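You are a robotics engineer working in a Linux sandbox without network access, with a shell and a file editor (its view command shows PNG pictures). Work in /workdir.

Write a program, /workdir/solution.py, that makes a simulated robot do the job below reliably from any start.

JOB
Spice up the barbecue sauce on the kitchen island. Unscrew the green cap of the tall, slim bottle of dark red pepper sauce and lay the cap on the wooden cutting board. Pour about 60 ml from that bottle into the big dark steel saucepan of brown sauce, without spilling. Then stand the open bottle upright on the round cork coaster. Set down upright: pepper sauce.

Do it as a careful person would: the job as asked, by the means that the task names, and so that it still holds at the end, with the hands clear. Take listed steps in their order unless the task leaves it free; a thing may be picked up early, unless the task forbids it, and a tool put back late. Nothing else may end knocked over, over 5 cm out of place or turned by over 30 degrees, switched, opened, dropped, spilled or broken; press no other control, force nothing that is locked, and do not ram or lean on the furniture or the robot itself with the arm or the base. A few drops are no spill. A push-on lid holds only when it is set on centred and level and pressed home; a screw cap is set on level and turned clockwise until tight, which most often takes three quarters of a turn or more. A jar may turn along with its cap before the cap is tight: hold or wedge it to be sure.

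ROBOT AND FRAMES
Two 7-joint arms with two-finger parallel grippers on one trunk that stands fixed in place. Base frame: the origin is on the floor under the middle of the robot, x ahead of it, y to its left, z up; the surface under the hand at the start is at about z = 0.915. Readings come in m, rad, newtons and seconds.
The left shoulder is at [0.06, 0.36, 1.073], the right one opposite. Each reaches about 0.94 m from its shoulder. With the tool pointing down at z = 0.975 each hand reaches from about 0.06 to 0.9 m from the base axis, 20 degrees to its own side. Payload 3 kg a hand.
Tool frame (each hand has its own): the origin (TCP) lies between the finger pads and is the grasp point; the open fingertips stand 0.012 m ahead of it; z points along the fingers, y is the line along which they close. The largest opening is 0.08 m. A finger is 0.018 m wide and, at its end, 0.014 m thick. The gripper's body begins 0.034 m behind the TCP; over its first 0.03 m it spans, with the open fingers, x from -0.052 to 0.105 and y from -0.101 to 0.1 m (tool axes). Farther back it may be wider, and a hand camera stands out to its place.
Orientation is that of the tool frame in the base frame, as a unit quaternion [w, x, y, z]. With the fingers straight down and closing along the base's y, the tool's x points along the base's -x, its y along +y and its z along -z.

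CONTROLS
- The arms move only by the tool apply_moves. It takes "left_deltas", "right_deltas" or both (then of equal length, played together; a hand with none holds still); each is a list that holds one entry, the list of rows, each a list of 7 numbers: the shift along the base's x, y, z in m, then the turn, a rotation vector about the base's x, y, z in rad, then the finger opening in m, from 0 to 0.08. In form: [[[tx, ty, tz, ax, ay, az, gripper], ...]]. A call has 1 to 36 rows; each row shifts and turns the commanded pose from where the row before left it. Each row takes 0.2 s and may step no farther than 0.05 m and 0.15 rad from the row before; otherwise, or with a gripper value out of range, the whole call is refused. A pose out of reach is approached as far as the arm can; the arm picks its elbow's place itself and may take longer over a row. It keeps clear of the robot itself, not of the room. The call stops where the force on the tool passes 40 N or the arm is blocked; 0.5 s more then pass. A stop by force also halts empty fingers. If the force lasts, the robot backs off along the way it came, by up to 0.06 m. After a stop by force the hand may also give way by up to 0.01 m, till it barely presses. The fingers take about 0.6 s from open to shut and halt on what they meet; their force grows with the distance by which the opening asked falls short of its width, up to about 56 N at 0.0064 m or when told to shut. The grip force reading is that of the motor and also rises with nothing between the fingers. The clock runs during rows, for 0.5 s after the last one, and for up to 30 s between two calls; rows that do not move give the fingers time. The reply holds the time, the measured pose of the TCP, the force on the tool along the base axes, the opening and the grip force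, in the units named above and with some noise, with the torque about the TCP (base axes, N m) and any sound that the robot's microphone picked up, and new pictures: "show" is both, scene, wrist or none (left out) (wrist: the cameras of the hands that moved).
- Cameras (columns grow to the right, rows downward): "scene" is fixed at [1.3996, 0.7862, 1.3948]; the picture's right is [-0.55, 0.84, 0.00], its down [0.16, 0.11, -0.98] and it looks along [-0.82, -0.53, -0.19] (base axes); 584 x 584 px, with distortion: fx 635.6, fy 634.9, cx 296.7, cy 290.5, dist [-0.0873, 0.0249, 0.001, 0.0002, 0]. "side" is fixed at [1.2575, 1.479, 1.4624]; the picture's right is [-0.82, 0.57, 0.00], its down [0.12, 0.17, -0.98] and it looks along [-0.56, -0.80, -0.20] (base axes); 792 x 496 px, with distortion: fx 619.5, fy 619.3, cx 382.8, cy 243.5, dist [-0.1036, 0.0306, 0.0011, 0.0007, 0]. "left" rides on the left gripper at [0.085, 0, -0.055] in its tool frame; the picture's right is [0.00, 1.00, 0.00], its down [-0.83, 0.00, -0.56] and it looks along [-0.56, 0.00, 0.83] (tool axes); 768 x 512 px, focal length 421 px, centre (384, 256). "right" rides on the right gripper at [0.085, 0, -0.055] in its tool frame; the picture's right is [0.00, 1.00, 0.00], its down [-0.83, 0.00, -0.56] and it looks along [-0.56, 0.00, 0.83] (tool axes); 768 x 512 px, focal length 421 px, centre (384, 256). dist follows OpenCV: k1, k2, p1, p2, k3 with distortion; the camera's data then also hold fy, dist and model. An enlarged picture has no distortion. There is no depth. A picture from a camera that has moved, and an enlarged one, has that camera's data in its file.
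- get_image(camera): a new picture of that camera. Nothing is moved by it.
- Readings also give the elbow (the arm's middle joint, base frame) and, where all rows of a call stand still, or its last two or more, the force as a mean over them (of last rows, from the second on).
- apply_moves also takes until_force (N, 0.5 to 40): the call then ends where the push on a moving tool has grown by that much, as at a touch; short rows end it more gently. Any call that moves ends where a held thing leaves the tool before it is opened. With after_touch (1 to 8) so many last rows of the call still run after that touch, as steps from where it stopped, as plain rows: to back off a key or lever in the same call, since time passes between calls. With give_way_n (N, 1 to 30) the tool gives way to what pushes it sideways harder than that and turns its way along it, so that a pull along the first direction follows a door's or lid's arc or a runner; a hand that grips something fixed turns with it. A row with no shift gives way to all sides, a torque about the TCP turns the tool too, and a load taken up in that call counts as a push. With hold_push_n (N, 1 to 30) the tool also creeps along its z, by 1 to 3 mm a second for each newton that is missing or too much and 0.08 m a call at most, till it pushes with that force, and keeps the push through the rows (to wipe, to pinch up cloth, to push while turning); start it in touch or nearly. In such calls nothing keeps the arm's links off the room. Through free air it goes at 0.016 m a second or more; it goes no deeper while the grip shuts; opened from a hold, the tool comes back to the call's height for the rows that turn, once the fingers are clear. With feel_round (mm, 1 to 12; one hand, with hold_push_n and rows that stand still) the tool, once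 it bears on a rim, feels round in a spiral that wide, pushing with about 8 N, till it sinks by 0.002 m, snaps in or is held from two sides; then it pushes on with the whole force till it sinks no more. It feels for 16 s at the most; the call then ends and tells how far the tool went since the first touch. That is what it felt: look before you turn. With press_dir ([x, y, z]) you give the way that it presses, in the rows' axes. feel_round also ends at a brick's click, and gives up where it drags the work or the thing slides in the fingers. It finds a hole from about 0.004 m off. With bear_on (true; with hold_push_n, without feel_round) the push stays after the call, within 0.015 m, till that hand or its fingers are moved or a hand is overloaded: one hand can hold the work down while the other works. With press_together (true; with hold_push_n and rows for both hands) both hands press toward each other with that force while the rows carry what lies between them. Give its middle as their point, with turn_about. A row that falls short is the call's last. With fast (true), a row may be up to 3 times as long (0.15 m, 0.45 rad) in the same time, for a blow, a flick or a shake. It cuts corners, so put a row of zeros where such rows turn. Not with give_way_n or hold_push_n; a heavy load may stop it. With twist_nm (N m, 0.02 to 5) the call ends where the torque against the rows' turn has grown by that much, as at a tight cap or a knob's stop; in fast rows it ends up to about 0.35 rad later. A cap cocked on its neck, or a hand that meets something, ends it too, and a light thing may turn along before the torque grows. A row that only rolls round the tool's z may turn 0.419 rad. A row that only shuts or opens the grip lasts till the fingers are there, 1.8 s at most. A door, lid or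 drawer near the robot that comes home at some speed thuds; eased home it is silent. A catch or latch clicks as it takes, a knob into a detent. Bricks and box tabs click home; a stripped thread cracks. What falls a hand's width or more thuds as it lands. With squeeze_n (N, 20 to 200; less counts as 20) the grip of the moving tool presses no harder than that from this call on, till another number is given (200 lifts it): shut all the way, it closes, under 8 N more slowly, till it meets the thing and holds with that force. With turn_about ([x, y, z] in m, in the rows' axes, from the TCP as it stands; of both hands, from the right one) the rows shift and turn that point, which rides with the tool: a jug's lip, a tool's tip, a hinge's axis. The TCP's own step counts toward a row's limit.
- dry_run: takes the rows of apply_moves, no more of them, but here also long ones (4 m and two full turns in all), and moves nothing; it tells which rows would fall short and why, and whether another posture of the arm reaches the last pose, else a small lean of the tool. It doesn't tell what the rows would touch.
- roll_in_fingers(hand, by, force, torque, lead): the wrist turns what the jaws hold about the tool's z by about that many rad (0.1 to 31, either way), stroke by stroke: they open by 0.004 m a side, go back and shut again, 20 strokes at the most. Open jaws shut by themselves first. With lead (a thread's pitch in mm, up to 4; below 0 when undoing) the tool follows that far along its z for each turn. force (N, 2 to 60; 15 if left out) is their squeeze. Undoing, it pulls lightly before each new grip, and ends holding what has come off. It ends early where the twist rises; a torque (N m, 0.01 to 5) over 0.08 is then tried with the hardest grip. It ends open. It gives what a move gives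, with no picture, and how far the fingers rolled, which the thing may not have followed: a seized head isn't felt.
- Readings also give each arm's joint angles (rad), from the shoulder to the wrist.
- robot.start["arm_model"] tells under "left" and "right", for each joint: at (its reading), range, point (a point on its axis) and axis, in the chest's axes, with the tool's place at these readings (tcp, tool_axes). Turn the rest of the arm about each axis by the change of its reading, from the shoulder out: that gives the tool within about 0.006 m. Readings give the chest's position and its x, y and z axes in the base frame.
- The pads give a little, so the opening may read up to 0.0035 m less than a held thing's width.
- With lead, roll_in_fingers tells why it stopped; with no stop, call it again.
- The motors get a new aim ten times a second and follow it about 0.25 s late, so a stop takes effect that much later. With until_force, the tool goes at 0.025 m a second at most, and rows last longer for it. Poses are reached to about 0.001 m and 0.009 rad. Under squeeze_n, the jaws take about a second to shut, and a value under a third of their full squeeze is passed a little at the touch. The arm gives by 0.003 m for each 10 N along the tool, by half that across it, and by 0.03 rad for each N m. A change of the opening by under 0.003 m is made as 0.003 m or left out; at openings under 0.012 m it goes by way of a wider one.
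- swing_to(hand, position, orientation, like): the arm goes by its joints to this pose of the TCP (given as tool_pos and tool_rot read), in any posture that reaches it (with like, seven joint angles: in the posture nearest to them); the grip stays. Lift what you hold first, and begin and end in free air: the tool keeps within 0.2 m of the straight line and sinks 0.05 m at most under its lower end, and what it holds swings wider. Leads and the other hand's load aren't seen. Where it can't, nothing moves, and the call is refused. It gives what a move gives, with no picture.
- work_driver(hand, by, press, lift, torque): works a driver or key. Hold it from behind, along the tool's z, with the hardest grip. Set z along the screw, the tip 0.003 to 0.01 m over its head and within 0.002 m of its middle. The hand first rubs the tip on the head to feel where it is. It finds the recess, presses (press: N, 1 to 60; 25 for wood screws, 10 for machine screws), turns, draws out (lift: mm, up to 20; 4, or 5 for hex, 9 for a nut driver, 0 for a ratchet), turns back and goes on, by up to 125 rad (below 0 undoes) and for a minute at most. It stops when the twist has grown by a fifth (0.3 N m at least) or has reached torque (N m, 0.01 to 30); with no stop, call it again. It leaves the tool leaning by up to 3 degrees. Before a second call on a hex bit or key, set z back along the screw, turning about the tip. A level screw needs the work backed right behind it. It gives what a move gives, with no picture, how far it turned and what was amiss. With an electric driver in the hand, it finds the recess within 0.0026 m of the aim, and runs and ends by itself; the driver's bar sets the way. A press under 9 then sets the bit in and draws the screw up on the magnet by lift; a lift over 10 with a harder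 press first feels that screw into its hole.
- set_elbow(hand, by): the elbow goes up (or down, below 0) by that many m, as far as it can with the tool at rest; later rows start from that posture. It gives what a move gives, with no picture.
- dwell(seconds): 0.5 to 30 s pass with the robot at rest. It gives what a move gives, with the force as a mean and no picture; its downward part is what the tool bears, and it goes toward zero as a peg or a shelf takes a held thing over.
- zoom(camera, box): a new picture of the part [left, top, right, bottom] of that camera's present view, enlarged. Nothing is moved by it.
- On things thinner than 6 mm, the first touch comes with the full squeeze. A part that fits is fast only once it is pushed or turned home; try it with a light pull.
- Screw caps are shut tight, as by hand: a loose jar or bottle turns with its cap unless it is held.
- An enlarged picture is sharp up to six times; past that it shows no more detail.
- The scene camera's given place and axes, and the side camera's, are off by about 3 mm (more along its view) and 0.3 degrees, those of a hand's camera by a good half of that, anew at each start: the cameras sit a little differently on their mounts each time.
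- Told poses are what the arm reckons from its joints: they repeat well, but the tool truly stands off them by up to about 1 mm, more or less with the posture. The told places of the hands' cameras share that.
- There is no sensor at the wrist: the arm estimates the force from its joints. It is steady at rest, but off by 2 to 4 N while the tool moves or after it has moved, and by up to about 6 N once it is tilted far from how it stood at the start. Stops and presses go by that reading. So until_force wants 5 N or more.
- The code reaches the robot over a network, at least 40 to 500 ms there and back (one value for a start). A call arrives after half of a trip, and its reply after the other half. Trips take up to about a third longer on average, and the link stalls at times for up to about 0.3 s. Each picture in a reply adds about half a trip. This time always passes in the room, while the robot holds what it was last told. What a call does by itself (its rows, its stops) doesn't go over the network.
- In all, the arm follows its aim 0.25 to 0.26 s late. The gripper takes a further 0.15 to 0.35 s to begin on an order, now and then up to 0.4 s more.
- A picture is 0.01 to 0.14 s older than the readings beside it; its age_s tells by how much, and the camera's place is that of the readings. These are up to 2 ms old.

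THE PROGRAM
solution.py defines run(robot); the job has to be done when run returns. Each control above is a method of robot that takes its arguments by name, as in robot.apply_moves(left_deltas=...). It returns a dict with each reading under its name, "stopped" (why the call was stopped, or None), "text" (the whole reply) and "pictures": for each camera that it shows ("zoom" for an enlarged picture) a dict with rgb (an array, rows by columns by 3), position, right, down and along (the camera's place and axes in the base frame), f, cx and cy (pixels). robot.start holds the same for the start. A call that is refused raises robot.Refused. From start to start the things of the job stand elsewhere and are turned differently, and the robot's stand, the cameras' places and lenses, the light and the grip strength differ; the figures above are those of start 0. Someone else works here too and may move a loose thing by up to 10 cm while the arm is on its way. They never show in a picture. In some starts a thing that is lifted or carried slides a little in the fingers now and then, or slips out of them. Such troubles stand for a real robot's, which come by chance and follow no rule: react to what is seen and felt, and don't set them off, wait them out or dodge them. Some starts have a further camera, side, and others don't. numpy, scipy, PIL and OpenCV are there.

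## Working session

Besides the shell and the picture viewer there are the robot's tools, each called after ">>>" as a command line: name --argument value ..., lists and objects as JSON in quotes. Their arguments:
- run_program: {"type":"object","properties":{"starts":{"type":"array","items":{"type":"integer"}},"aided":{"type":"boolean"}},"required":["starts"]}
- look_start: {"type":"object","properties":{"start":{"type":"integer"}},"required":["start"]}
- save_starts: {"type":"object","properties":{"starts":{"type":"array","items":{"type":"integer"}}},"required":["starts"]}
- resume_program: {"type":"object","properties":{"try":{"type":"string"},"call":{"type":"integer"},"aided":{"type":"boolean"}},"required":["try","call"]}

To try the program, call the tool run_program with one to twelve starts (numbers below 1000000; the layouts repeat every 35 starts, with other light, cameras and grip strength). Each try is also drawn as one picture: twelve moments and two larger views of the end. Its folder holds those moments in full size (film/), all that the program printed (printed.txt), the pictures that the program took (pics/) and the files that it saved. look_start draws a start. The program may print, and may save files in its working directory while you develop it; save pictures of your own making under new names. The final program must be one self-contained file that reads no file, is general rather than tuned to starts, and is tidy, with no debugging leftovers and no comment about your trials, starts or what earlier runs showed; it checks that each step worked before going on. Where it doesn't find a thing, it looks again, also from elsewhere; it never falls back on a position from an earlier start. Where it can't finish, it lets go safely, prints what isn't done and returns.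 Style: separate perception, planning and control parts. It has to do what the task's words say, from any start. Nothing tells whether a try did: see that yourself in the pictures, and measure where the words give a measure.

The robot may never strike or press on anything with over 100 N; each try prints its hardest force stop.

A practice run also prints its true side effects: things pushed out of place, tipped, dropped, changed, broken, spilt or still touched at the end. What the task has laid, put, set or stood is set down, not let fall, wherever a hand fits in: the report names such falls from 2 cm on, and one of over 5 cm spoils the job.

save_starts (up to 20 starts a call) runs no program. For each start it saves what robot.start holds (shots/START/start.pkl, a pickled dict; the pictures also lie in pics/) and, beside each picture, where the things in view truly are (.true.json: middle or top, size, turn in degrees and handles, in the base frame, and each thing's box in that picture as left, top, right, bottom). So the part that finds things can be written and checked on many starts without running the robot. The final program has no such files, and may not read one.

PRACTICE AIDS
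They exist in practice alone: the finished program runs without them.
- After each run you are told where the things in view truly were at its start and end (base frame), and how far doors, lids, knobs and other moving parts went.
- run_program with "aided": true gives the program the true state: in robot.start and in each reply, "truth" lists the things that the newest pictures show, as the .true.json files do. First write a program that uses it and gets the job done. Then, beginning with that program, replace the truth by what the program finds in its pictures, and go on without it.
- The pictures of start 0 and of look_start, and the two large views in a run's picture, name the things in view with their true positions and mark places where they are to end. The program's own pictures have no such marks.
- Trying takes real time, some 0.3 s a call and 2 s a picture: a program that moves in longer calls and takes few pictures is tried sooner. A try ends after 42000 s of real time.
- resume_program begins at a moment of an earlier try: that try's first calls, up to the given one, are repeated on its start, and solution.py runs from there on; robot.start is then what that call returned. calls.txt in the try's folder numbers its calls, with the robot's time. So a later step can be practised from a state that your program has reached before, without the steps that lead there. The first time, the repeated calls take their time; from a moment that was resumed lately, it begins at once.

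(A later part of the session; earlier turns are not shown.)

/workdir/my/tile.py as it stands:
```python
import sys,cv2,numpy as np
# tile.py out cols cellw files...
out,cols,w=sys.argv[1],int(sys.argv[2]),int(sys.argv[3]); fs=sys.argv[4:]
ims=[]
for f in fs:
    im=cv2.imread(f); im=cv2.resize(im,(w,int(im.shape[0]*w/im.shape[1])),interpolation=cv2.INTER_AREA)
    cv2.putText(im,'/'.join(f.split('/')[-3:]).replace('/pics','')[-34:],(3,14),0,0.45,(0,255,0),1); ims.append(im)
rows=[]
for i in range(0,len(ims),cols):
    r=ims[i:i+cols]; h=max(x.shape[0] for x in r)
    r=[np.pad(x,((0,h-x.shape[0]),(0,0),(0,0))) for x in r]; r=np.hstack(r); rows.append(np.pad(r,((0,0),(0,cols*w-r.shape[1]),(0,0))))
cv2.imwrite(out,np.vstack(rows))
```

```bash
cd /workdir; cat > my/lib.py <<'E'
import numpy as np, cv2
from scipy.spatial.transform import Rotation as Rot
np.set_printoptions(precision=4,suppress=True,linewidth=200)
def Rz(a): return Rot.from_rotvec([0,0,a]).as_matrix()
def Ry(a): return Rot.from_rotvec([0,a,0]).as_matrix()
def down(yaw,pitch=0): return Rz(np.radians(yaw))@Ry(np.pi+np.radians(pitch))
def side(psi): return Rz(np.radians(psi))@Ry(np.pi/2)@Rz(np.pi)
def quat(R): x,y,z,w=Rot.from_matrix(R).as_quat(); return [w,x,y,z]
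class Rig:
    def __init__(s,robot):
        s.r=robot; s.st=dict(robot.start); s.w={h:(0.08 if s.st[h+'_width']>0.07 else 0.) for h in('left','right')}
    def call(s,name,**k):
        r=getattr(s.r,name)(**k); s.st.update(r); return r
    def pose(s,h):
        w,x,y,z=s.st[h+'_tool_rot']; return np.array(s.st[h+'_tool_pos']),Rot.from_quat([x,y,z,w]).as_matrix()
    def rep(s,t,h):
        st=s.st; print(f"{st['time_s']:6.1f} {t} {h[0]} p{st[h+'_tool_pos']} q{st[h+'_joint angles']} F{st[h+'_ft_force']} T{st[h+'_ft_torque']} w{st[h+'_width']} g{st[h+'_finger_force']} {st['stopped'] or ''}")
    def rows(s,h,way,v=0.03,om=0.12):
        p,R=s.pose(h); out=[]
        for p1,R1 in way:
            p1=p if p1 is None else np.array(p1,float); R1=R if R1 is None else R1
            rv=Rot.from_matrix(R1@R.T).as_rotvec(); n=max(1,int(np.ceil(max(np.linalg.norm(p1-p)/v,np.linalg.norm(rv)/om))))
            out+=[[*((p1-p)/n).tolist(),*(rv/n).tolist(),s.w[h]]]*n; p,R=p1,R1
        return out
    def go(s,h,*way,v=0.03,om=0.12,t='go',**k):
        rows=s.rows(h,way,v,om)
        for i in range(0,len(rows),36):
            r=s.call('apply_moves',**{h+'_deltas':[rows[i:i+36]]},**k)
            if r['stopped']: break
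        s.rep(t,h); return r
    def grip(s,h,w,**k):
        s.w[h]=w; r=s.call('apply_moves',**{h+'_deltas':[[[0,0,0,0,0,0,w]]]},**k); s.rep('grip',h); return r
    def thing(s,n,size=None):
        return [t for t in s.st['truth'] if t['name']==n and (size is None or t['size'][2]==size)][0]
    def pic(s,c): return s.r.get_image(camera=c)['pictures'][c]
E
cat > my/e1.py <<'E'
def run(robot):
    g=Rig(robot); b=np.array(g.thing('pepper sauce bottle')['centre'])
    H=np.array([.38,-.05,1.40])
    g.go('left',([.47,.25,1.36],None))
    r=g.call('swing_to',hand='left',position=[.44,.115,1.27],orientation=quat(side(-110)),like=[0.3,-0.1,-0.3,2.1,1.4,1.2,1.0]); g.rep('swing','left')
    g.go('right',([b[0],b[1],1.30],down(0))); g.pic('right')
    g.go('right',([b[0],b[1],1.20],down(0))); g.pic('right')
    g.go('right',([b[0],b[1],1.155],down(0)),until_force=8)
    g.grip('right',0); g.pic('right')
    g.go('right',([b[0],b[1],1.175],None),v=.01)
    print(g.call('dwell',seconds=1)['text'])
    g.go('right',([b[0],b[1],1.40],None),(H,None),show='both'); g.pic('left')
    for y in(60,120,-60,-120):
        g.go('right',(H,down(y/2)),(H,down(y))); g.pic('left')
    g.go('right',(H,down(-60)),(H,down(0)))
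    R=side(-110); G=H-[0,0,.24-.10]
    g.go('left',(G-R[:,2]*.06,R)); g.pic('left')
    g.go('left',(G-R[:,2]*.002,R),until_force=8)
    g.grip('left',0); g.rep('','right'); g.pic('left'); g.pic('scene')
    r=g.call('roll_in_fingers',hand='right',by=-12,force=40,torque=2,lead=-3); print(r['text']); g.pic('scene'); g.pic('right')
E
cat my/lib.py my/e1.py > solution.py
```

```text
(no output)
```

>>> run_program --starts '[0]' --aided true

```text
start 0: the program ran to its end; ended at 69 s after 31 calls; force stops 0; side effects: pepper sauce is still touched; pepper sauce/cap is still touched; picture: runs/004_start0/film.png
truly, at the start (base frame, m): pepper sauce bottle middle [0.255, -0.039, 1.041], turned 90.0 degrees; wooden cutting board middle [0.438, 0.299, 0.926], turned 90.0 degrees; steel saucepan middle [0.353, 0.333, 1.011], turned -169.0 degrees; cork coaster middle [0.375, -0.33, 0.919], turned 53.0 degrees; cookbook cover middle [0.501, -0.361, 1.047], turned to 0.0 degrees (shut 0.0, open 175.0); first chapters of the cookbook middle [0.496, -0.362, 1.046], turned to 0.0 degrees (shut 0.0, open 165.0); banded bunch of collard greens middle [0.413, -0.539, 1.115], turned 90.0 degrees; cookbook middle [0.488, -0.363, 1.052], turned 93.0 degrees; lid middle [0.363, -0.037, 1.127], turned 94.0 degrees; lid middle [0.255, -0.039, 1.156], turned 90.0 degrees; tomato middle [0.541, 0.121, 0.97]; honey dipper middle [0.578, -0.24, 0.962], turned 88.0 degrees; glass measuring jug middle [0.411, -0.16, 0.978], turned 95.0 degrees; wooden spoon middle [0.426, 0.143, 0.944], turned -157.0 degrees; pig-shaped vase middle [0.387, -0.56, 1.03], turned 128.0 degrees; honey ramekin middle [0.608, -0.245, 0.941], turned 90.0 degrees
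truly, at the end (base frame, m): pepper sauce bottle middle [0.381, -0.049, 1.288], turned 89.0 degrees; wooden cutting board middle [0.438, 0.299, 0.926], turned 90.0 degrees; steel saucepan middle [0.353, 0.333, 1.011], turned -169.0 degrees; cork coaster middle [0.375, -0.33, 0.919], turned 53.0 degrees; lid middle [0.381, -0.049, 1.412], turned 129.0 degrees; lid middle [0.363, -0.037, 1.127], turned 94.0 degrees; whiskey bottle middle [0.363, -0.037, 1.025], turned 94.0 degrees; glass measuring jug middle [0.411, -0.16, 0.978], turned 95.0 degrees; empty ramekin middle [0.532, -0.004, 0.941], turned 90.0 degrees; wooden spoon middle [0.426, 0.143, 0.944], turned -157.0 degrees; tomato middle [0.541, 0.121, 0.97]; salt ramekin middle [0.552, -0.133, 0.941], turned 90.0 degrees; cookbook middle [0.488, -0.363, 1.052], turned 93.0 degrees; cookbook cover middle [0.501, -0.361, 1.047], turned to 0.0 degrees (shut 0.0, open 175.0); first chapters of the cookbook middle [0.496, -0.362, 1.046], turned to 0.0 degrees (shut 0.0, open 165.0); honey dipper middle [0.578, -0.24, 0.962], turned 88.0 degrees
truly, parts that move: cookbook cover turns from 0 (shut) to 175 (open) degrees: 0 at the start, 0 to 0 on the way, 0 at the end; first chapters of the cookbook turns from 0 (shut) to 165 (open) degrees: 0 at the start, 0 to 0 on the way, 0 at the end
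rce: 55.9
right_joint angles: [0.236, -0.735, 0.593, 2.347, 0.387, 1.449, 0.648]
right_elbow: [-0.107, -0.3529, 1.3531]
chest position: [0.0002, -0.0001, 1.073]
chest axes: [[1.0, 0.0, -0.0001], [0.0, 1.0, 0.0], [0.0001, 0.0, 1.0]]
  18.9 go r p[0.3795, -0.0503, 1.4012] q[0.108, -0.213, 0.532, 1.396, 0.115, 1.93, 0.672] F[-1.6, 1.1, -6.2] T[-0.14, 0.03, 0.07] w0.0347 g56.0 
  21.9 go r p[0.3803, -0.0495, 1.3998] q[0.223, -0.199, 0.447, 1.398, 0.091, 1.925, -0.351] F[-0.3, -1.4, -5.1] T[0.38, 0.01, 0.21] w0.0347 g55.7 
  24.7 go r p[0.3805, -0.0499, 1.3996] q[0.328, -0.192, 0.36, 1.4, 0.075, 1.925, -1.388] F[0.0, 0.0, -7.3] T[0.19, 0.08, 0.22] w0.0347 g56.1 
  30.9 go r p[0.3802, -0.0498, 1.4] q[-0.042, -0.237, 0.642, 1.4, 0.152, 1.93, 1.681] F[-0.5, -0.3, -7.5] T[0.06, -0.08, 0.17] w0.0347 g55.8 
  33.8 go r p[0.3802, -0.0507, 1.3986] q[-1.395, -1.031, 0.726, 1.288, 1.065, 2.436, 2.07] F[0.0, -0.8, -8.1] T[0.17, 0.18, 0.05] w0.0347 g55.9 
  38.1 go r p[0.3805, -0.0487, 1.4018] q[-1.084, -0.771, 0.916, 1.325, 0.757, 2.199, 0.175] F[-0.2, -0.9, -6.0] T[0.28, -0.13, 0.07] w0.0347 g56.3 
  39.5 go l p[0.4001, 0.0066, 1.2601] q[0.75, -0.33, -0.326, 2.351, 1.52, 1.442, 1.105] F[-1.0, 3.1, 0.3] T[0.16, -0.14, 0.57] w0.0799 g0.1 
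  42.7 go l p[0.3808, -0.0484, 1.26] q[0.805, -0.3, -0.239, 2.328, 1.614, 1.337, 1.093] F[-1.8, 2.8, 1.5] T[0.28, -0.08, 0.62] w0.0799 g0.0 
  44.6 grip l p[0.3813, -0.0485, 1.2596] q[0.803, -0.293, -0.241, 2.323, 1.607, 1.347, 1.091] F[-2.2, 4.4, 0.3] T[0.14, -0.12, 0.67] w0.0564 g55.6 
  44.6  r p[0.3804, -0.0488, 1.4017] q[-1.084, -0.773, 0.915, 1.325, 0.756, 2.197, 0.175] F[1.3, -0.1, -7.1] T[0.11, -0.15, 0.09] w0.0347 g55.8 
time_s: 68.7
left_tool_pos: [0.3813, -0.0483, 1.26]
left_tool_rot: [-0.581, -0.404, 0.581, -0.404]
left_ft_force: [-2.1, 1.7, -0.6]
left_ft_torque: [0.04, -0.13, 0.65]
left_width: 0.0564
left_finger_force: 56.0
left_joint angles: [0.803, -0.295, -0.241, 2.323, 1.607, 1.346, 1.094]
left_elbow: [0.064, 0.3849, 1.399]
right_tool_pos: [0.3811, -0.0485, 1.4122]
right_tool_rot: [-0.002, 0.94, 0.34, 0.003]
right_ft_force: [0.6, -0.3, -0.7]
right_ft_torque: [0.22, 0.04, 0.03]
right_width: 0.0347
right_finger_force: 33.3
right_joint angles: [0.07, -0.19, 0.572, 1.339, 0.113, 1.955, -3.159]
right_elbow: [0.065, -0.315, 1.396]
chest position: [0.0002, -0.0001, 1.073]
chest axes: [[1.0, 0.0, -0.0001], [0.0, 1.0, 0.0], [0.0001, 0.0, 1.0]]
fingers rolled: -6.981
strokes: 3
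stopped: it has come off its thread and is still held
```

```bash
cd /workdir; R=runs/004_start0; head -12 $R/printed.txt | cut -c1-220; ls $R/pics/*.png | tail -n +5 | xargs -n1 basename | tr '\n' ' '; python3 my/tile.py my/t.png 4 490 $(ls $R/pics/*.png | tail -n +5)
```

```text
   1.2 go l p[0.4693, 0.2498, 1.3595] q[0.171, -0.314, 0.068, 1.656, 0.023, 1.801, 0.239] F[0.6, -0.8, -2.1] T[0.3, -0.01, 0.09] w0.0799 g0.1 
   3.8 swing l p[0.4399, 0.1149, 1.2703] q[0.656, -0.319, -0.518, 2.293, 1.353, 1.676, 1.134] F[-2.6, 2.7, 1.0] T[0.11, -0.21, 0.74] w0.0799 g0.0 
   7.0 go r p[0.2548, -0.0381, 1.3008] q[0.201, -0.651, 0.529, 1.979, 0.311, 1.733, 0.689] F[0.7, 0.2, -0.2] T[0.08, 0.19, 0.07] w0.0799 g0.0 
   8.6 go r p[0.2559, -0.0392, 1.1992] q[0.239, -0.721, 0.567, 2.285, 0.365, 1.503, 0.658] F[1.1, 1.5, 2.2] T[-0.01, 0.07, 0.11] w0.0799 g0.0 
  11.2 go r p[0.2547, -0.039, 1.1554] q[0.239, -0.738, 0.609, 2.395, 0.401, 1.403, 0.644] F[-0.5, 0.0, 0.6] T[0.15, -0.03, 0.38] w0.0799 g0.0 
  13.0 grip r p[0.2547, -0.039, 1.1556] q[0.239, -0.738, 0.609, 2.395, 0.401, 1.403, 0.644] F[-0.3, 0.4, 0.3] T[0.14, 0.0, 0.43] w0.0347 g56.0 
  14.1 go r p[0.255, -0.0394, 1.1743] q[0.234, -0.735, 0.593, 2.347, 0.387, 1.449, 0.648] F[-0.2, -1.3, -6.9] T[0.32, 0.0, 0.15] w0.0347 g56.0 
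time_s: 15.7
left_tool_pos: [0.44, 0.115, 1.2701]
left_tool_rot: [-0.579, -0.406, 0.579, -0.406]
left_ft_force: [-1.3, 3.4, 0.1]
left_mean force: [-1.38, 3.4, 0.08]
005_right.png 007_right.png 011_right.png 014_right.png 014_scene.png 015_left.png 017_left.png 020_left.png 023_left.png 025_left.png 029_left.png 033_left.png 034_scene.png 037_scene.png 038_right.png 
```

View /workdir/my/t.png

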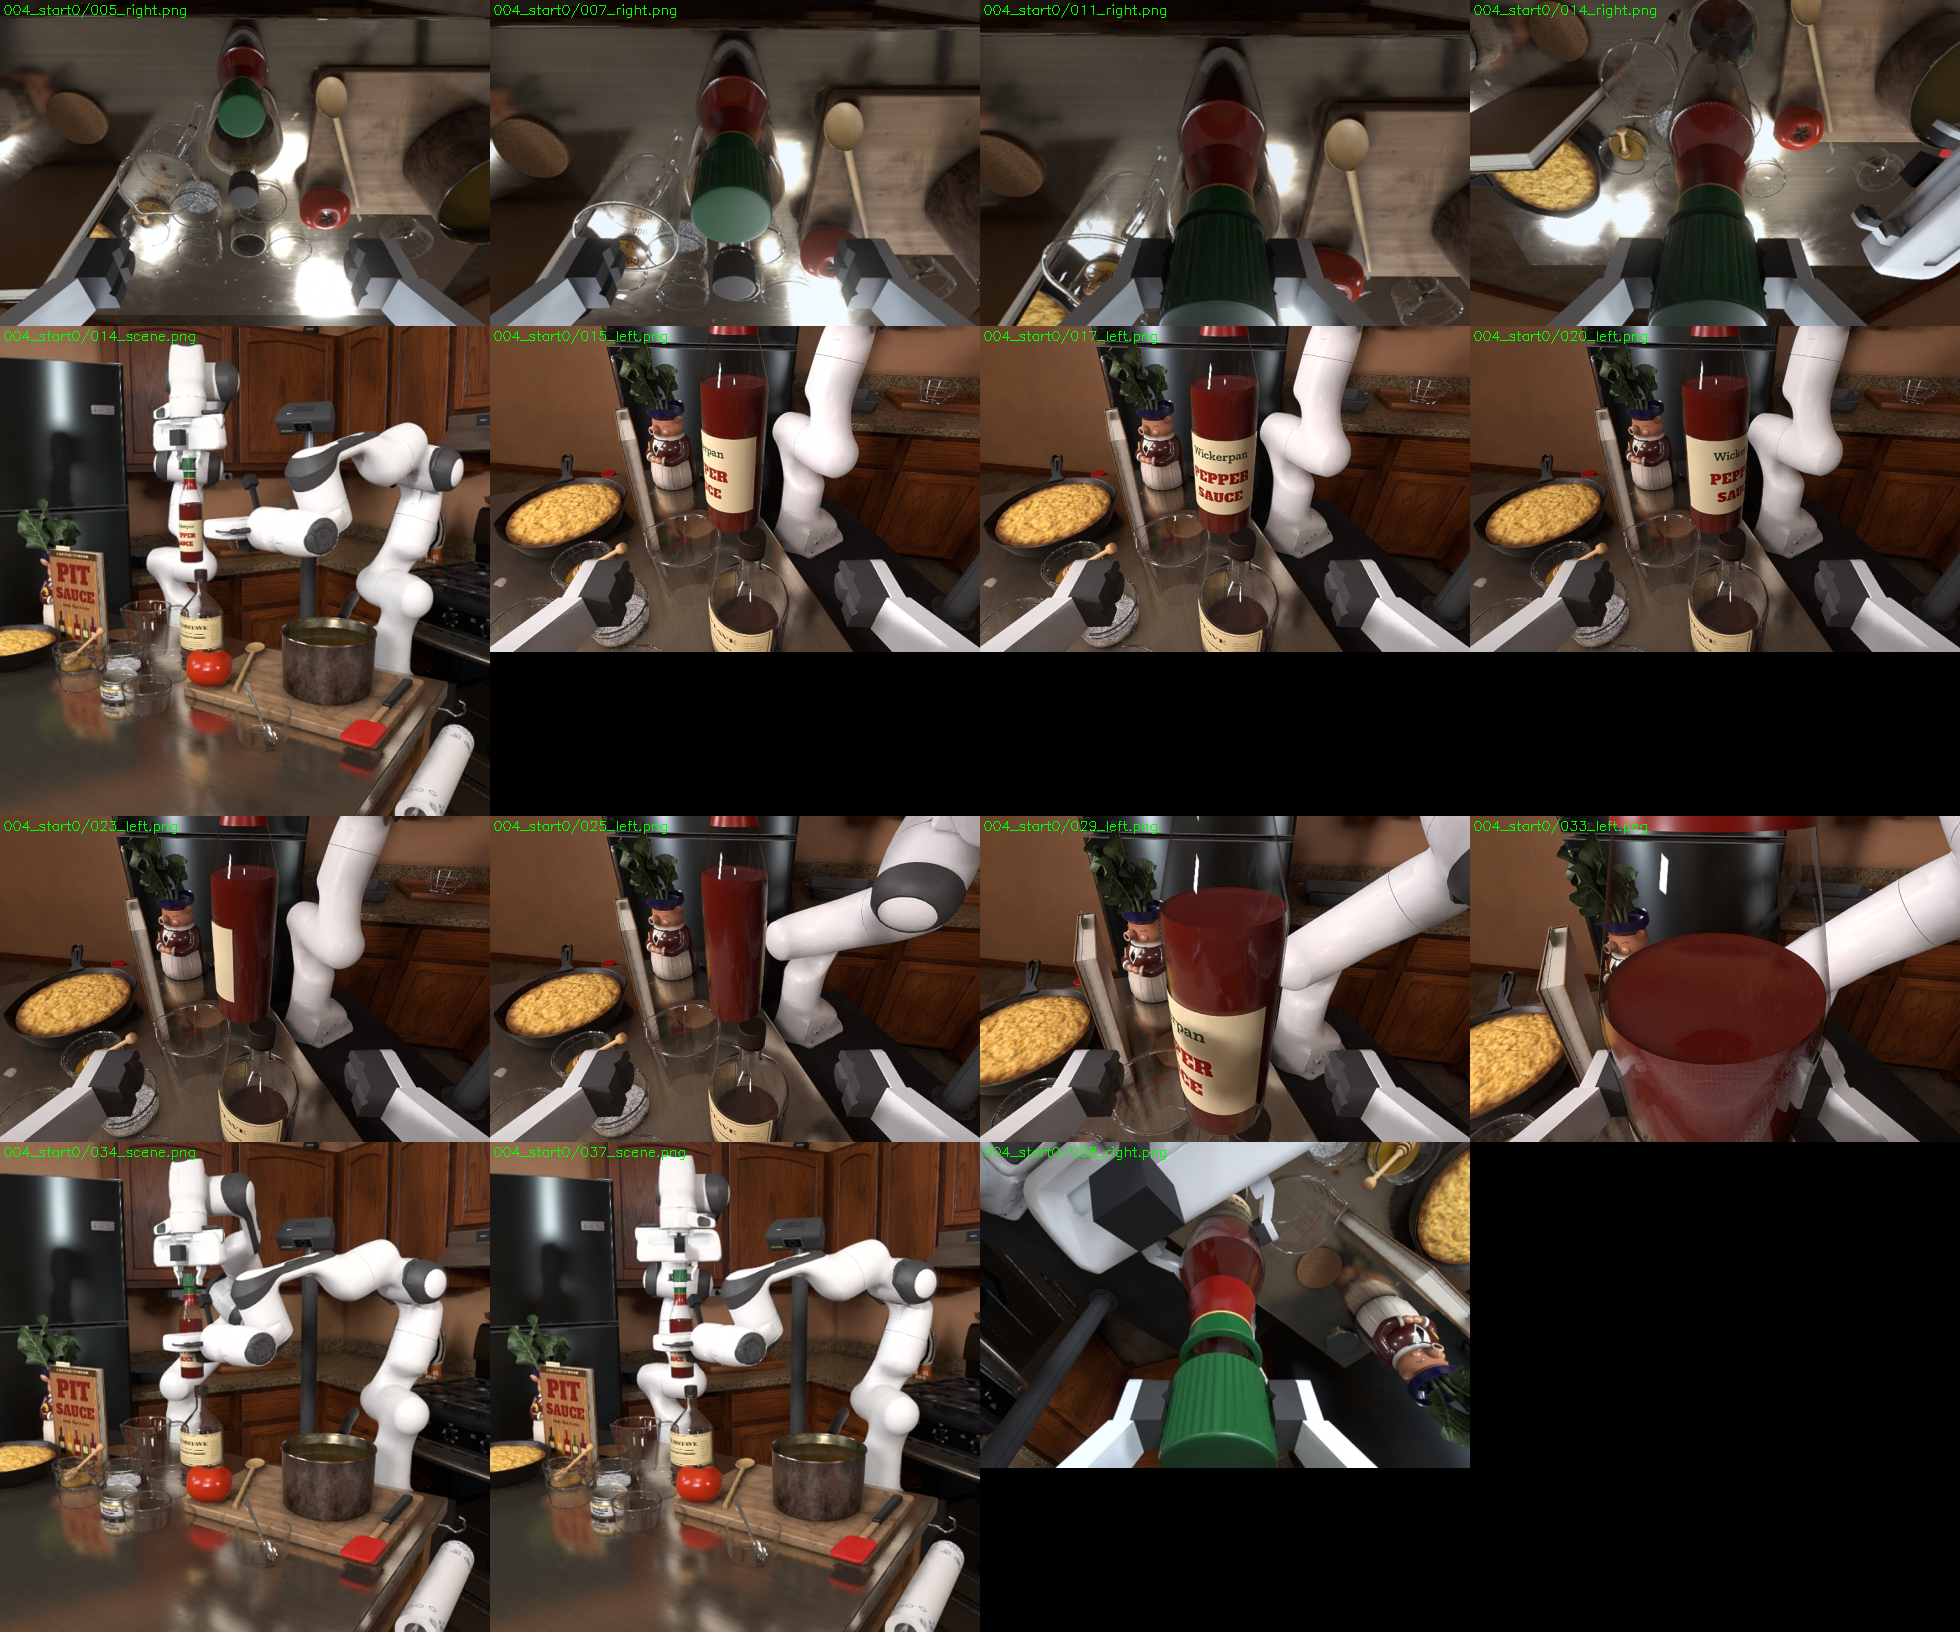

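```bash
cd /workdir; tail -4 runs/004_start0/calls.txt; cat > my/e2.py <<'E'
def run(robot):
    g=Rig(robot); p,R=g.pose('right')
    g.go('right',(p+[0,0,.04],None),v=.015)
    pan=np.array([.435,.349,0]); psi=-75; R0=side(psi); d=-Rz(np.radians(psi))[:,1]
    pl,Rl=g.pose('left')
    g.go('left',(pl-Rl[:,2]*.12,None),(pan-d*.2+[0,0,1.26],R0),v=.02); g.pic('left')
    g.go('right',([.38,-.05,1.38],down(160)),(None,down(90)),([.335,.18,1.25],down(90)))
    g.go('right',([.335,.18,.975],None)); g.pic('right')
    g.go('right',([.335,.18,.945],None),until_force=5)
    g.grip('right',0.06); g.go('right',([.335,.18,1.25],None),show='both')
    g.go('right',([.30,.05,1.25],down(65,-30)),show='both')
E
cat my/lib.py my/e2.py > solution.py
```

```text
28 44.9 s get_image
29 68.7 s roll_in_fingers
30 68.8 s get_image
31 69.0 s get_image
```

>>> resume_program --try "runs/004_start0" --call 31 --aided true

```text
start 0: the program ran to its end; ended at 94 s after 10 calls; force stops 0; side effects: pepper sauce is still touched; picture: runs/005_start0/film.png
truly, at the start (base frame, m): pepper sauce bottle middle [0.255, -0.039, 1.041], turned 90.0 degrees; wooden cutting board middle [0.438, 0.299, 0.926], turned 90.0 degrees; steel saucepan middle [0.353, 0.333, 1.011], turned -169.0 degrees; cork coaster middle [0.375, -0.33, 0.919], turned 53.0 degrees; cookbook cover middle [0.501, -0.361, 1.047], turned to 0.0 degrees (shut 0.0, open 175.0); first chapters of the cookbook middle [0.496, -0.362, 1.046], turned to 0.0 degrees (shut 0.0, open 165.0); banded bunch of collard greens middle [0.413, -0.539, 1.115], turned 90.0 degrees; cookbook middle [0.488, -0.363, 1.052], turned 93.0 degrees; lid middle [0.363, -0.037, 1.127], turned 94.0 degrees; lid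 middle [0.255, -0.039, 1.156], turned 90.0 degrees; tomato middle [0.541, 0.121, 0.97]; honey dipper middle [0.578, -0.24, 0.962], turned 88.0 degrees; glass measuring jug middle [0.411, -0.16, 0.978], turned 95.0 degrees; wooden spoon middle [0.426, 0.143, 0.944], turned -157.0 degrees; pig-shaped vase middle [0.387, -0.56, 1.03], turned 128.0 degrees; honey ramekin middle [0.608, -0.245, 0.941], turned 90.0 degrees
truly, at the end (base frame, m): pepper sauce bottle middle [0.628, 0.4, 1.287], turned 125.0 degrees; wooden cutting board middle [0.438, 0.299, 0.926], turned 90.0 degrees; steel saucepan middle [0.353, 0.333, 1.011], turned -169.0 degrees; cork coaster middle [0.375, -0.33, 0.919], turned 53.0 degrees; lid middle [0.363, -0.037, 1.127], turned 94.0 degrees; whiskey bottle middle [0.363, -0.037, 1.025], turned 94.0 degrees; lid middle [0.335, 0.181, 0.952], turned 0.0 degrees; teaspoon middle [0.641, 0.307, 0.955], turned -124.0 degrees; mustard ramekin middle [0.656, 0.327, 0.941], turned 90.0 degrees; wooden spoon middle [0.426, 0.143, 0.944], turned -157.0 degrees; red spatula middle [0.478, 0.49, 0.944], turned 180.0 degrees; glass measuring jug middle [0.411, -0.16, 0.978], turned 95.0 degrees; tomato middle [0.541, 0.121, 0.97]; empty ramekin middle [0.532, -0.004, 0.941], turned 90.0 degrees; salt ramekin middle [0.552, -0.133, 0.941], turned 90.0 degrees
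truly, parts that move: cookbook cover turns from 0 (shut) to 175 (open) degrees: 0 at the start, 0 to 0 on the way, 0 at the end; first chapters of the cookbook turns from 0 (shut) to 165 (open) degrees: 0 at the start, 0 to 0 on the way, 0 at the end
  70.3 go r p[0.3809, -0.049, 1.4516] q[0.096, -0.058, 0.625, 1.086, 0.042, 2.096, -3.096] F[0.2, -1.3, -1.7] T[0.21, 0.03, -0.01] w0.0347 g56.2 
  76.1 go l p[0.6292, 0.4006, 1.2594] q[0.3, 0.112, -0.805, 1.92, 1.543, 1.824, 1.131] F[-1.3, 0.6, -0.7] T[0.08, -0.24, 0.57] w0.0564 g55.8 
  82.7 go r p[0.3355, 0.1808, 1.2505] q[0.175, 0.346, 1.159, 1.374, -0.314, 1.621, -0.286] F[0.0, 1.0, -0.4] T[0.01, 0.11, 0.1] w0.0347 g56.4 
  85.3 go r p[0.3333, 0.1792, 0.975] q[0.164, 0.487, 1.03, 1.948, -0.501, 0.988, -0.15] F[1.8, 0.5, 1.2] T[0.02, 0.25, 0.35] w0.0347 g55.7 
  87.4 go r p[0.3353, 0.1804, 0.9524] q[0.197, 0.525, 0.988, 1.953, -0.538, 0.953, -0.131] F[-0.1, 0.9, 0.4] T[0.07, 0.14, 0.17] w0.0347 g55.7 stopped in row 2 (right hand): the force on the tool changed by as much as was asked; the commanded pose now lies on the row's line, as far along as the tool got
  88.6 grip r p[0.3354, 0.1804, 0.9523] q[0.197, 0.525, 0.988, 1.953, -0.538, 0.953, -0.131] F[-0.2, 1.3, -0.5] T[0.06, 0.15, 0.17] w0.0595 g0.0 
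  91.4 go r p[0.3354, 0.18, 1.2505] q[0.176, 0.335, 1.147, 1.379, -0.302, 1.618, -0.293] F[0.9, -0.3, 0.5] T[0.22, 0.04, 0.16] w0.0595 g0.0 
  93.4 go r p[0.3003, 0.0501, 1.25] q[0.089, -0.773, 0.686, 2.286, 0.759, 1.072, -0.627] F[0.4, 1.3, -1.2] T[0.01, 0.1, -0.05] w0.0595 g0.1
```

```bash
cd /workdir; R=runs/005_start0; cat $R/calls.txt | tail -3; python3 my/tile.py my/t.png 3 560 $(ls $R/pics/*.png | tail -n 6)
```

```text
39 88.6 s apply_moves
40 91.4 s apply_moves
41 93.4 s apply_moves
```

View /workdir/my/t.png

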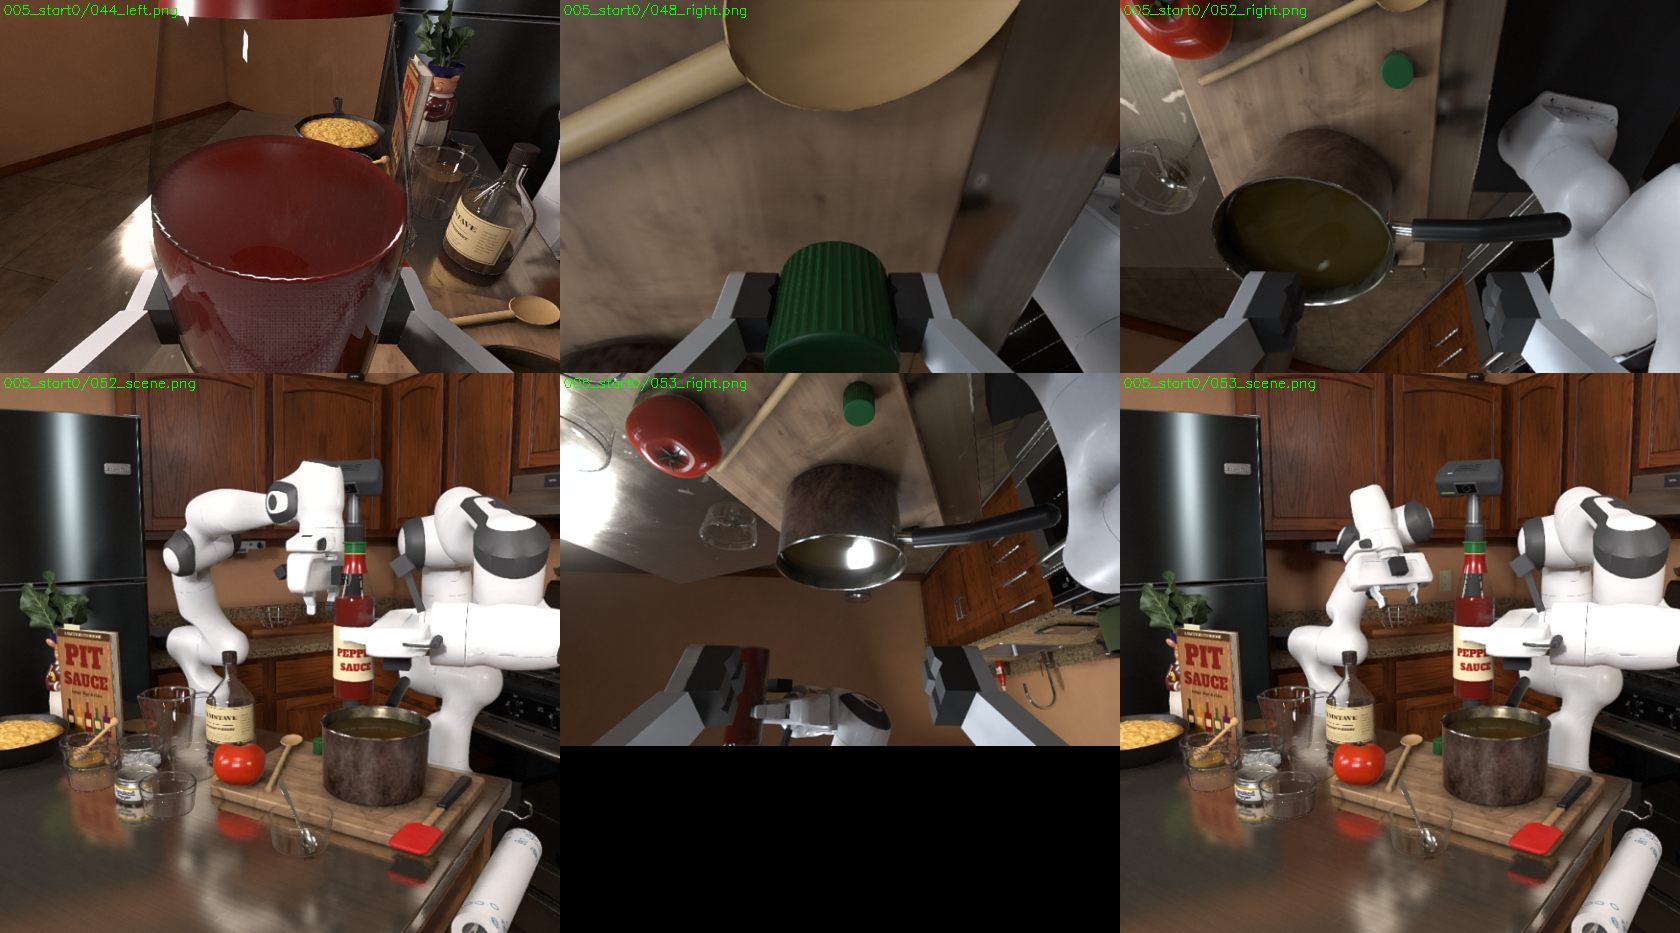

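```bash
cd /workdir; cat > my/e3.py <<'E'
def run(robot):
    g=Rig(robot); g.w['right']=0.08
    pan=np.array([.435,.349,0]); psi=-75; R0=side(psi); d=-Rz(np.radians(psi))[:,1]
    g.go('right',([.45,.0,1.32],down(80,-56)),([.5,.05,1.30],down(85,-56))); 
    p=g.pic('right')
    P=g.pose('left')[0]+[0,0,.026]; e=P-p['position']; u=p['cx']+p['f']*(e@p['right'])/(e@p['along']); v=p['cy']+p['f']*(e@p['down'])/(e@p['along'])
    robot.zoom(camera='right',box=[int(u-110),int(v-150),int(u+110),int(v+0)]); robot.zoom(camera='right',box=[int(u-110),int(v-10),int(u+110),int(v+140)])
    g.go('right',([.5,.1,1.25],down(90,-45)))
    def pose(th):
        R=R0@Rz(np.radians(th)); lip=pan-d*.03+[0,0,1.14+0.2*np.cos(np.radians(min(th,90)))**2]
        return lip-R[:,0]*.153,R
    g.go('left',*[pose(t) for t in(20,35,50)],v=.02,om=.08); g.pic('right')
    for th in(60,64,66,68,70,72,74,76):
        g.go('left',pose(th),v=.01,om=.03,t=f'th{th}'); g.pic('right'); g.pic('left')
        o=[]
        for i in range(4): r=g.call('dwell',seconds=1); o.append(r['left_mean force'][2])
        print(o,np.degrees(np.arccos(g.pose('left')[1][2,0]))); g.pic('right')
    g.go('left',*[pose(t) for t in(60,50,35,20,0)],v=.02,om=.08); g.pic('left')
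E
cat my/lib.py my/e3.py > solution.py
```

```text
(no output)
```

>>> resume_program --try "runs/005_start0" --call 41 --aided true

```text
start 0: the program ran to its end; ended at 174 s after 73 calls; force stops 2, the hardest at 50 N; side effects: pepper sauce is still touched; picture: runs/006_start0/film.png
truly, at the start (base frame, m): pepper sauce bottle middle [0.255, -0.039, 1.041], turned 90.0 degrees; wooden cutting board middle [0.438, 0.299, 0.926], turned 90.0 degrees; steel saucepan middle [0.353, 0.333, 1.011], turned -169.0 degrees; cork coaster middle [0.375, -0.33, 0.919], turned 53.0 degrees; cookbook cover middle [0.501, -0.361, 1.047], turned to 0.0 degrees (shut 0.0, open 175.0); first chapters of the cookbook middle [0.496, -0.362, 1.046], turned to 0.0 degrees (shut 0.0, open 165.0); banded bunch of collard greens middle [0.413, -0.539, 1.115], turned 90.0 degrees; cookbook middle [0.488, -0.363, 1.052], turned 93.0 degrees; lid middle [0.363, -0.037, 1.127], turned 94.0 degrees; lid middle [0.255, -0.039, 1.156], turned 90.0 degrees; tomato middle [0.541, 0.121, 0.97]; honey dipper middle [0.578, -0.24, 0.962], turned 88.0 degrees; glass measuring jug middle [0.411, -0.16, 0.978], turned 95.0 degrees; wooden spoon middle [0.426, 0.143, 0.944], turned -157.0 degrees; pig-shaped vase middle [0.387, -0.56, 1.03], turned 128.0 degrees; honey ramekin middle [0.608, -0.245, 0.941], turned 90.0 degrees
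truly, at the end (base frame, m): pepper sauce bottle middle [0.464, 0.356, 1.214], turned 125.0 degrees; wooden cutting board middle [0.438, 0.299, 0.926], turned 90.0 degrees; steel saucepan middle [0.322, 0.34, 1.011], turned -175.0 degrees; cork coaster middle [0.375, -0.33, 0.919], turned 53.0 degrees; lid middle [0.363, -0.037, 1.127], turned 94.0 degrees; red spatula middle [0.478, 0.49, 0.944], turned 180.0 degrees; tomato middle [0.541, 0.121, 0.97]; teaspoon middle [0.641, 0.307, 0.955], turned -124.0 degrees; mustard ramekin middle [0.656, 0.327, 0.941], turned 90.0 degrees; lid middle [0.335, 0.181, 0.952], turned 0.0 degrees; wooden spoon middle [0.426, 0.143, 0.944], turned -157.0 degrees; whiskey bottle middle [0.363, -0.037, 1.025], turned 94.0 degrees; empty ramekin middle [0.532, -0.004, 0.941], turned 90.0 degrees; empty ramekin middle [0.676, 0.065, 0.941], turned 90.0 degrees; spice tin middle [0.665, -0.027, 0.938], turned 98.0 degrees; glass measuring jug middle [0.411, -0.16, 0.978], turned 95.0 degrees
truly, parts that move: cookbook cover turns from 0 (shut) to 175 (open) degrees: 0 at the start, 0 to 0 on the way, 0 at the end; first chapters of the cookbook turns from 0 (shut) to 165 (open) degrees: 0 at the start, 0 to 0 on the way, 0 at the end
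  96.0 go r p[0.4999, 0.0498, 1.2999] q[0.19, -0.208, 0.368, 1.967, 1.058, 0.949, -1.381] F[0.2, 1.1, -0.2] T[0.25, 0.05, 0.15] w0.0796 g0.1 
  97.7 go r p[0.5003, 0.1005, 1.2502] q[0.216, -0.045, 0.461, 1.861, 0.782, 0.923, -1.25] F[1.0, -0.5, -1.1] T[0.24, 0.19, 0.18] w0.0796 g0.0 
 101.6 go l p[0.5744, 0.3852, 1.1381] q[0.305, 0.037, -0.787, 2.225, 1.412, 1.693, 0.143] F[-0.5, -0.4, 1.2] T[0.25, 0.41, 0.58] w0.0564 g55.8 stopped in row 16 (left hand): the force on the tool passed its limit at 50 N (the readings are from after the stop); the commanded pose is now the measured one
 103.6 th60 l p[0.58, 0.3888, 1.1381] q[0.305, 0.04, -0.784, 2.213, 1.41, 1.67, 0.131] F[2.0, 1.1, -1.2] T[0.13, -0.1, 0.32] w0.0564 g55.5 stopped in row 6 (left hand): the force on the tool passed its limit at 45 N (the readings are from after the stop); the commanded pose is now the measured one
[0.21, 0.21, 0.2, 0.19] 43.22716113802992
 114.6 th64 l p[0.5954, 0.3906, 1.1102] q[0.241, 0.23, -0.759, 2.149, 1.522, 1.862, -0.321] F[-2.0, 0.4, -0.6] T[0.03, -0.25, 0.42] w0.0564 g56.1 
[-0.59, -0.57, -0.57, -0.56] 64.14168185075783
 122.5 th66 l p[0.5991, 0.3932, 1.1112] q[0.237, 0.237, -0.757, 2.131, 1.518, 1.861, -0.344] F[-2.3, 2.3, -1.3] T[0.02, -0.15, 0.54] w0.0564 g55.9 
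[-1.3, -1.27, -1.24, -1.22] 65.98948871753815
 130.5 th68 l p[0.601, 0.3941, 1.1106] q[0.234, 0.243, -0.756, 2.129, 1.531, 1.862, -0.377] F[-2.4, 1.5, -1.6] T[-0.13, -0.17, 0.61] w0.0564 g55.6 
[-1.69, -1.68, -1.68, -1.65] 67.75091293531037
 138.5 th70 l p[0.6028, 0.3939, 1.111] q[0.232, 0.246, -0.752, 2.121, 1.525, 1.861, -0.417] F[-2.0, 1.0, -0.7] T[-0.04, -0.14, 0.66] w0.0564 g55.6 
[-0.69, -0.68, -0.67, -0.64] 70.38713232884172
 146.3 th72 l p[0.6046, 0.3949, 1.1118] q[0.23, 0.251, -0.752, 2.114, 1.529, 1.864, -0.438] F[-2.2, 0.9, 0.2] T[0.17, -0.08, 0.49] w0.0564 g56.0 
[0.24, 0.22, 0.23, 0.21] 71.80986135322034
 154.3 th74 l p[0.6062, 0.3945, 1.1128] q[0.227, 0.257, -0.749, 2.108, 1.534, 1.868, -0.476] F[-1.9, 1.0, -1.2] T[-0.14, -0.2, 0.56] w0.0564 g56.1 
[-1.17, -1.17, -1.14, -1.14] 74.08154862000892
 162.3 th76 l p[0.6074, 0.3953, 1.1147] q[0.227, 0.255, -0.749, 2.101, 1.532, 1.864, -0.499] F[-4.6, 1.5, -0.9] T[0.0, -0.12, 0.81] w0.0564 g56.2 
[-0.8, -0.81, -0.8, -0.8] 75.83943286250705
 173.9 go l p[0.4644, 0.3563, 1.1867] q[0.201, -0.449, -0.675, 2.548, 1.257, 1.543, 0.967] F[-2.6, 3.2, -1.0] T[0.05, -0.22, 0.53] w0.0564 g56.0
```

```bash
cd /workdir; R=runs/006_start0; ls $R/pics/*.png | xargs -n1 basename | tr '\n' ' '; F=($(ls $R/pics/*.png)); python3 my/tile.py my/t.png 4 480 $(ls $R/pics/*right.png | tail -n 17 | awk 'NR%2==1' | tail -n 8) $(ls $R/pics/*left.png | tail -n 4)
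```

```text
055_right.png 055_scene.png 057_right.png 058_zoom.png 059_zoom.png 063_right.png 065_right.png 066_left.png 072_right.png 075_right.png 076_left.png 082_right.png 084_right.png 085_left.png 091_right.png 093_right.png 094_left.png 100_right.png 102_right.png 103_left.png 109_right.png 111_right.png 112_left.png 118_right.png 120_right.png 121_left.png 126_right.png 129_right.png 130_left.png 135_right.png 138_left.png 
```

View /workdir/my/t.png

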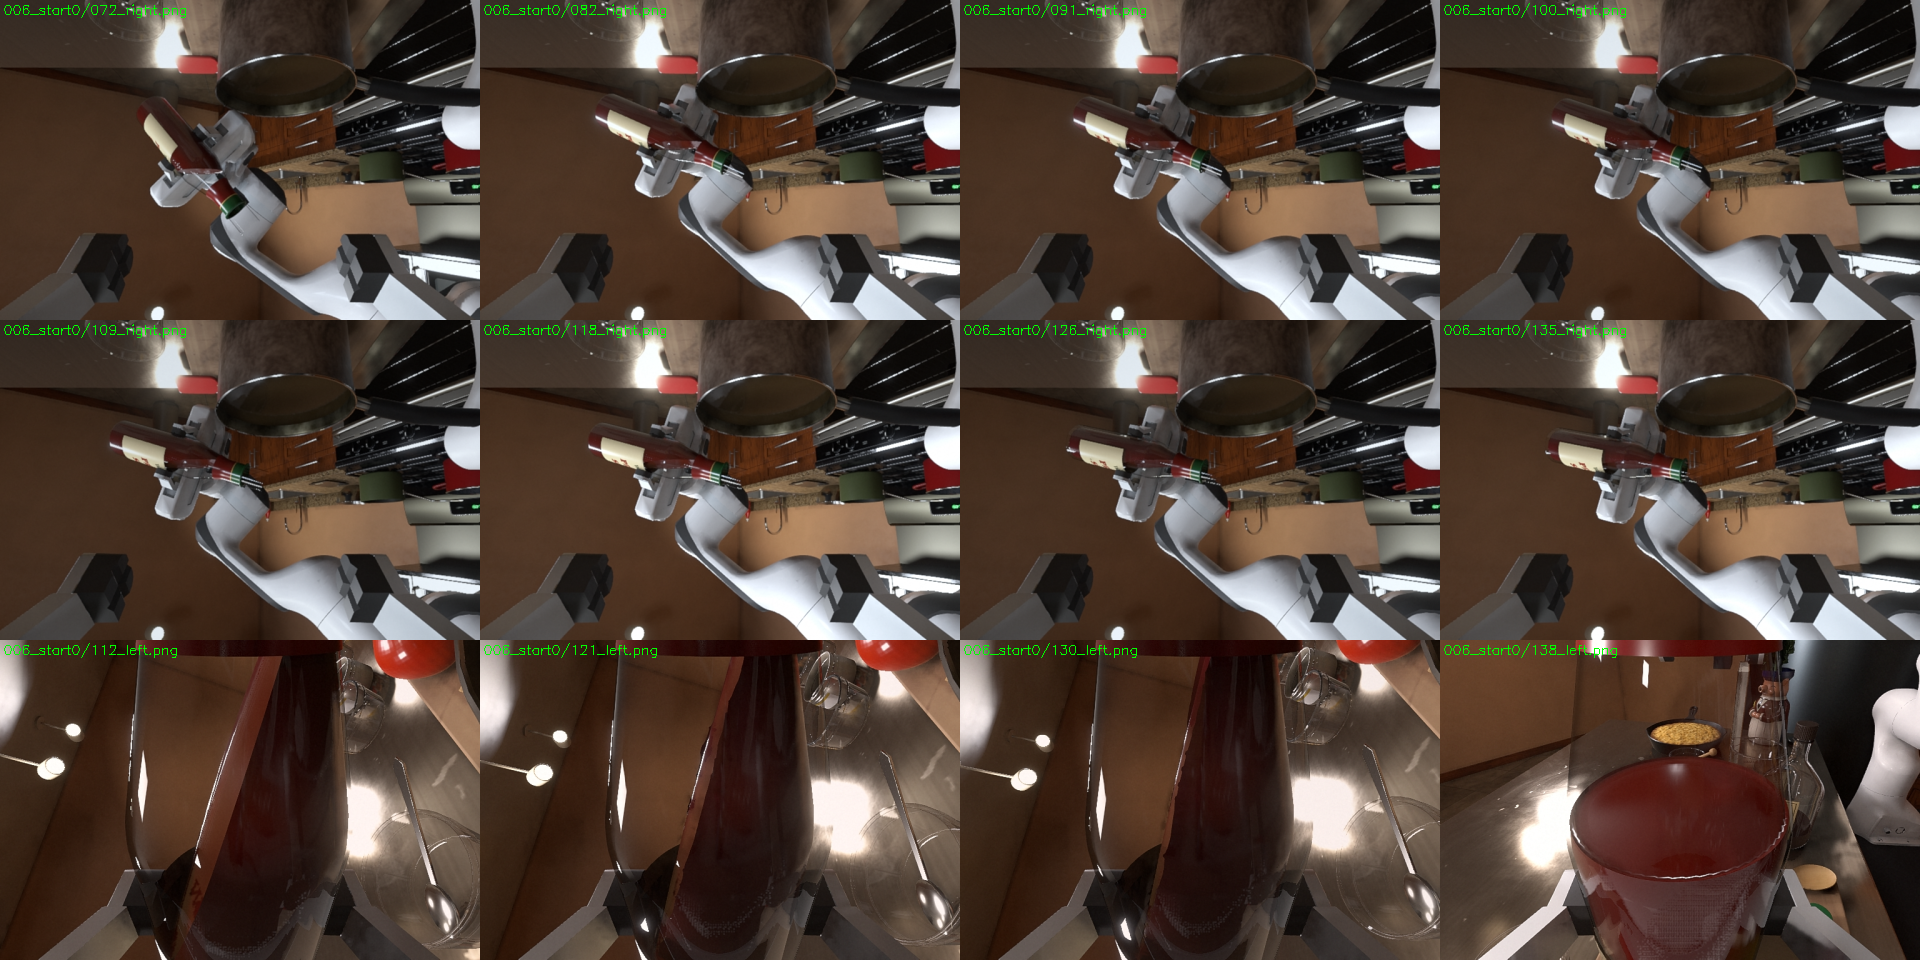

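```bash
cd /workdir; R=runs/006_start0/pics; cat $R/058_zoom.json $R/059_zoom.json; cat > /tmp/rect.py <<'E'
import cv2,json,numpy as np
R='runs/006_start0/pics/'
def load(n):
    p={k:np.array(v) for k,v in json.load(open(R+n+'.json')).items()}; p['im']=cv2.imread(R+n+'.png'); return p
foot=np.array([0.628,0.400,1.287-0.1265]); out=0
for n in('058_zoom','059_zoom'):
    p=load(n); v=foot-p['position']; s=np.cross(v,[0,0,1]); s/=np.linalg.norm(s)
    h,r=np.mgrid[0.27:-0.01:-0.0002,-0.045:0.045:0.0002]
    P=foot+r[...,None]*s+h[...,None]*[0,0,1]-p['position']; z=P@p['along']
    im=cv2.remap(p['im'],(p['cx']+p['f']*(P@p['right'])/z).astype('f4'),(p['cy']+p['f']*(P@p['down'])/z).astype('f4'),cv2.INTER_CUBIC); out=np.maximum(out,im)
print(p['position'],np.linalg.norm(v[:2]))
out=(255*(out/255.)**0.6).astype('u1')
for hh in range(0,270,10):
    y=int((270-hh)*5); cv2.line(out,(0,y),(40,y),(0,255,0),1); cv2.putText(out,str(hh),(42,y+4),0,.45,(0,255,0),1)
for x in range(25,450,50): cv2.line(out,(x,0),(x,15),(0,255,0),1)
cv2.imwrite('my/t.png',out)
E
python3 /tmp/rect.py
```

```text
{"position": [0.4918, -0.0436, 1.2591], "right": [-0.9962, 0.0869, 0.0044], "down": [0.0042, -0.0027, 1.0], "along": [0.0869, 0.9962, 0.0023], "f": 1435.7, "cx": 694.6, "cy": 433.5, "age_s": 0.05}{"position": [0.4917, -0.0436, 1.2592], "right": [-0.9962, 0.0874, 0.0041], "down": [0.0039, -0.0029, 1.0], "along": [0.0874, 0.9962, 0.0025], "f": 1435.7, "cx": 694.6, "cy": -44.4, "age_s": 0.02}[ 0.4917 -0.0436  1.2592] 0.46406750586525664
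```

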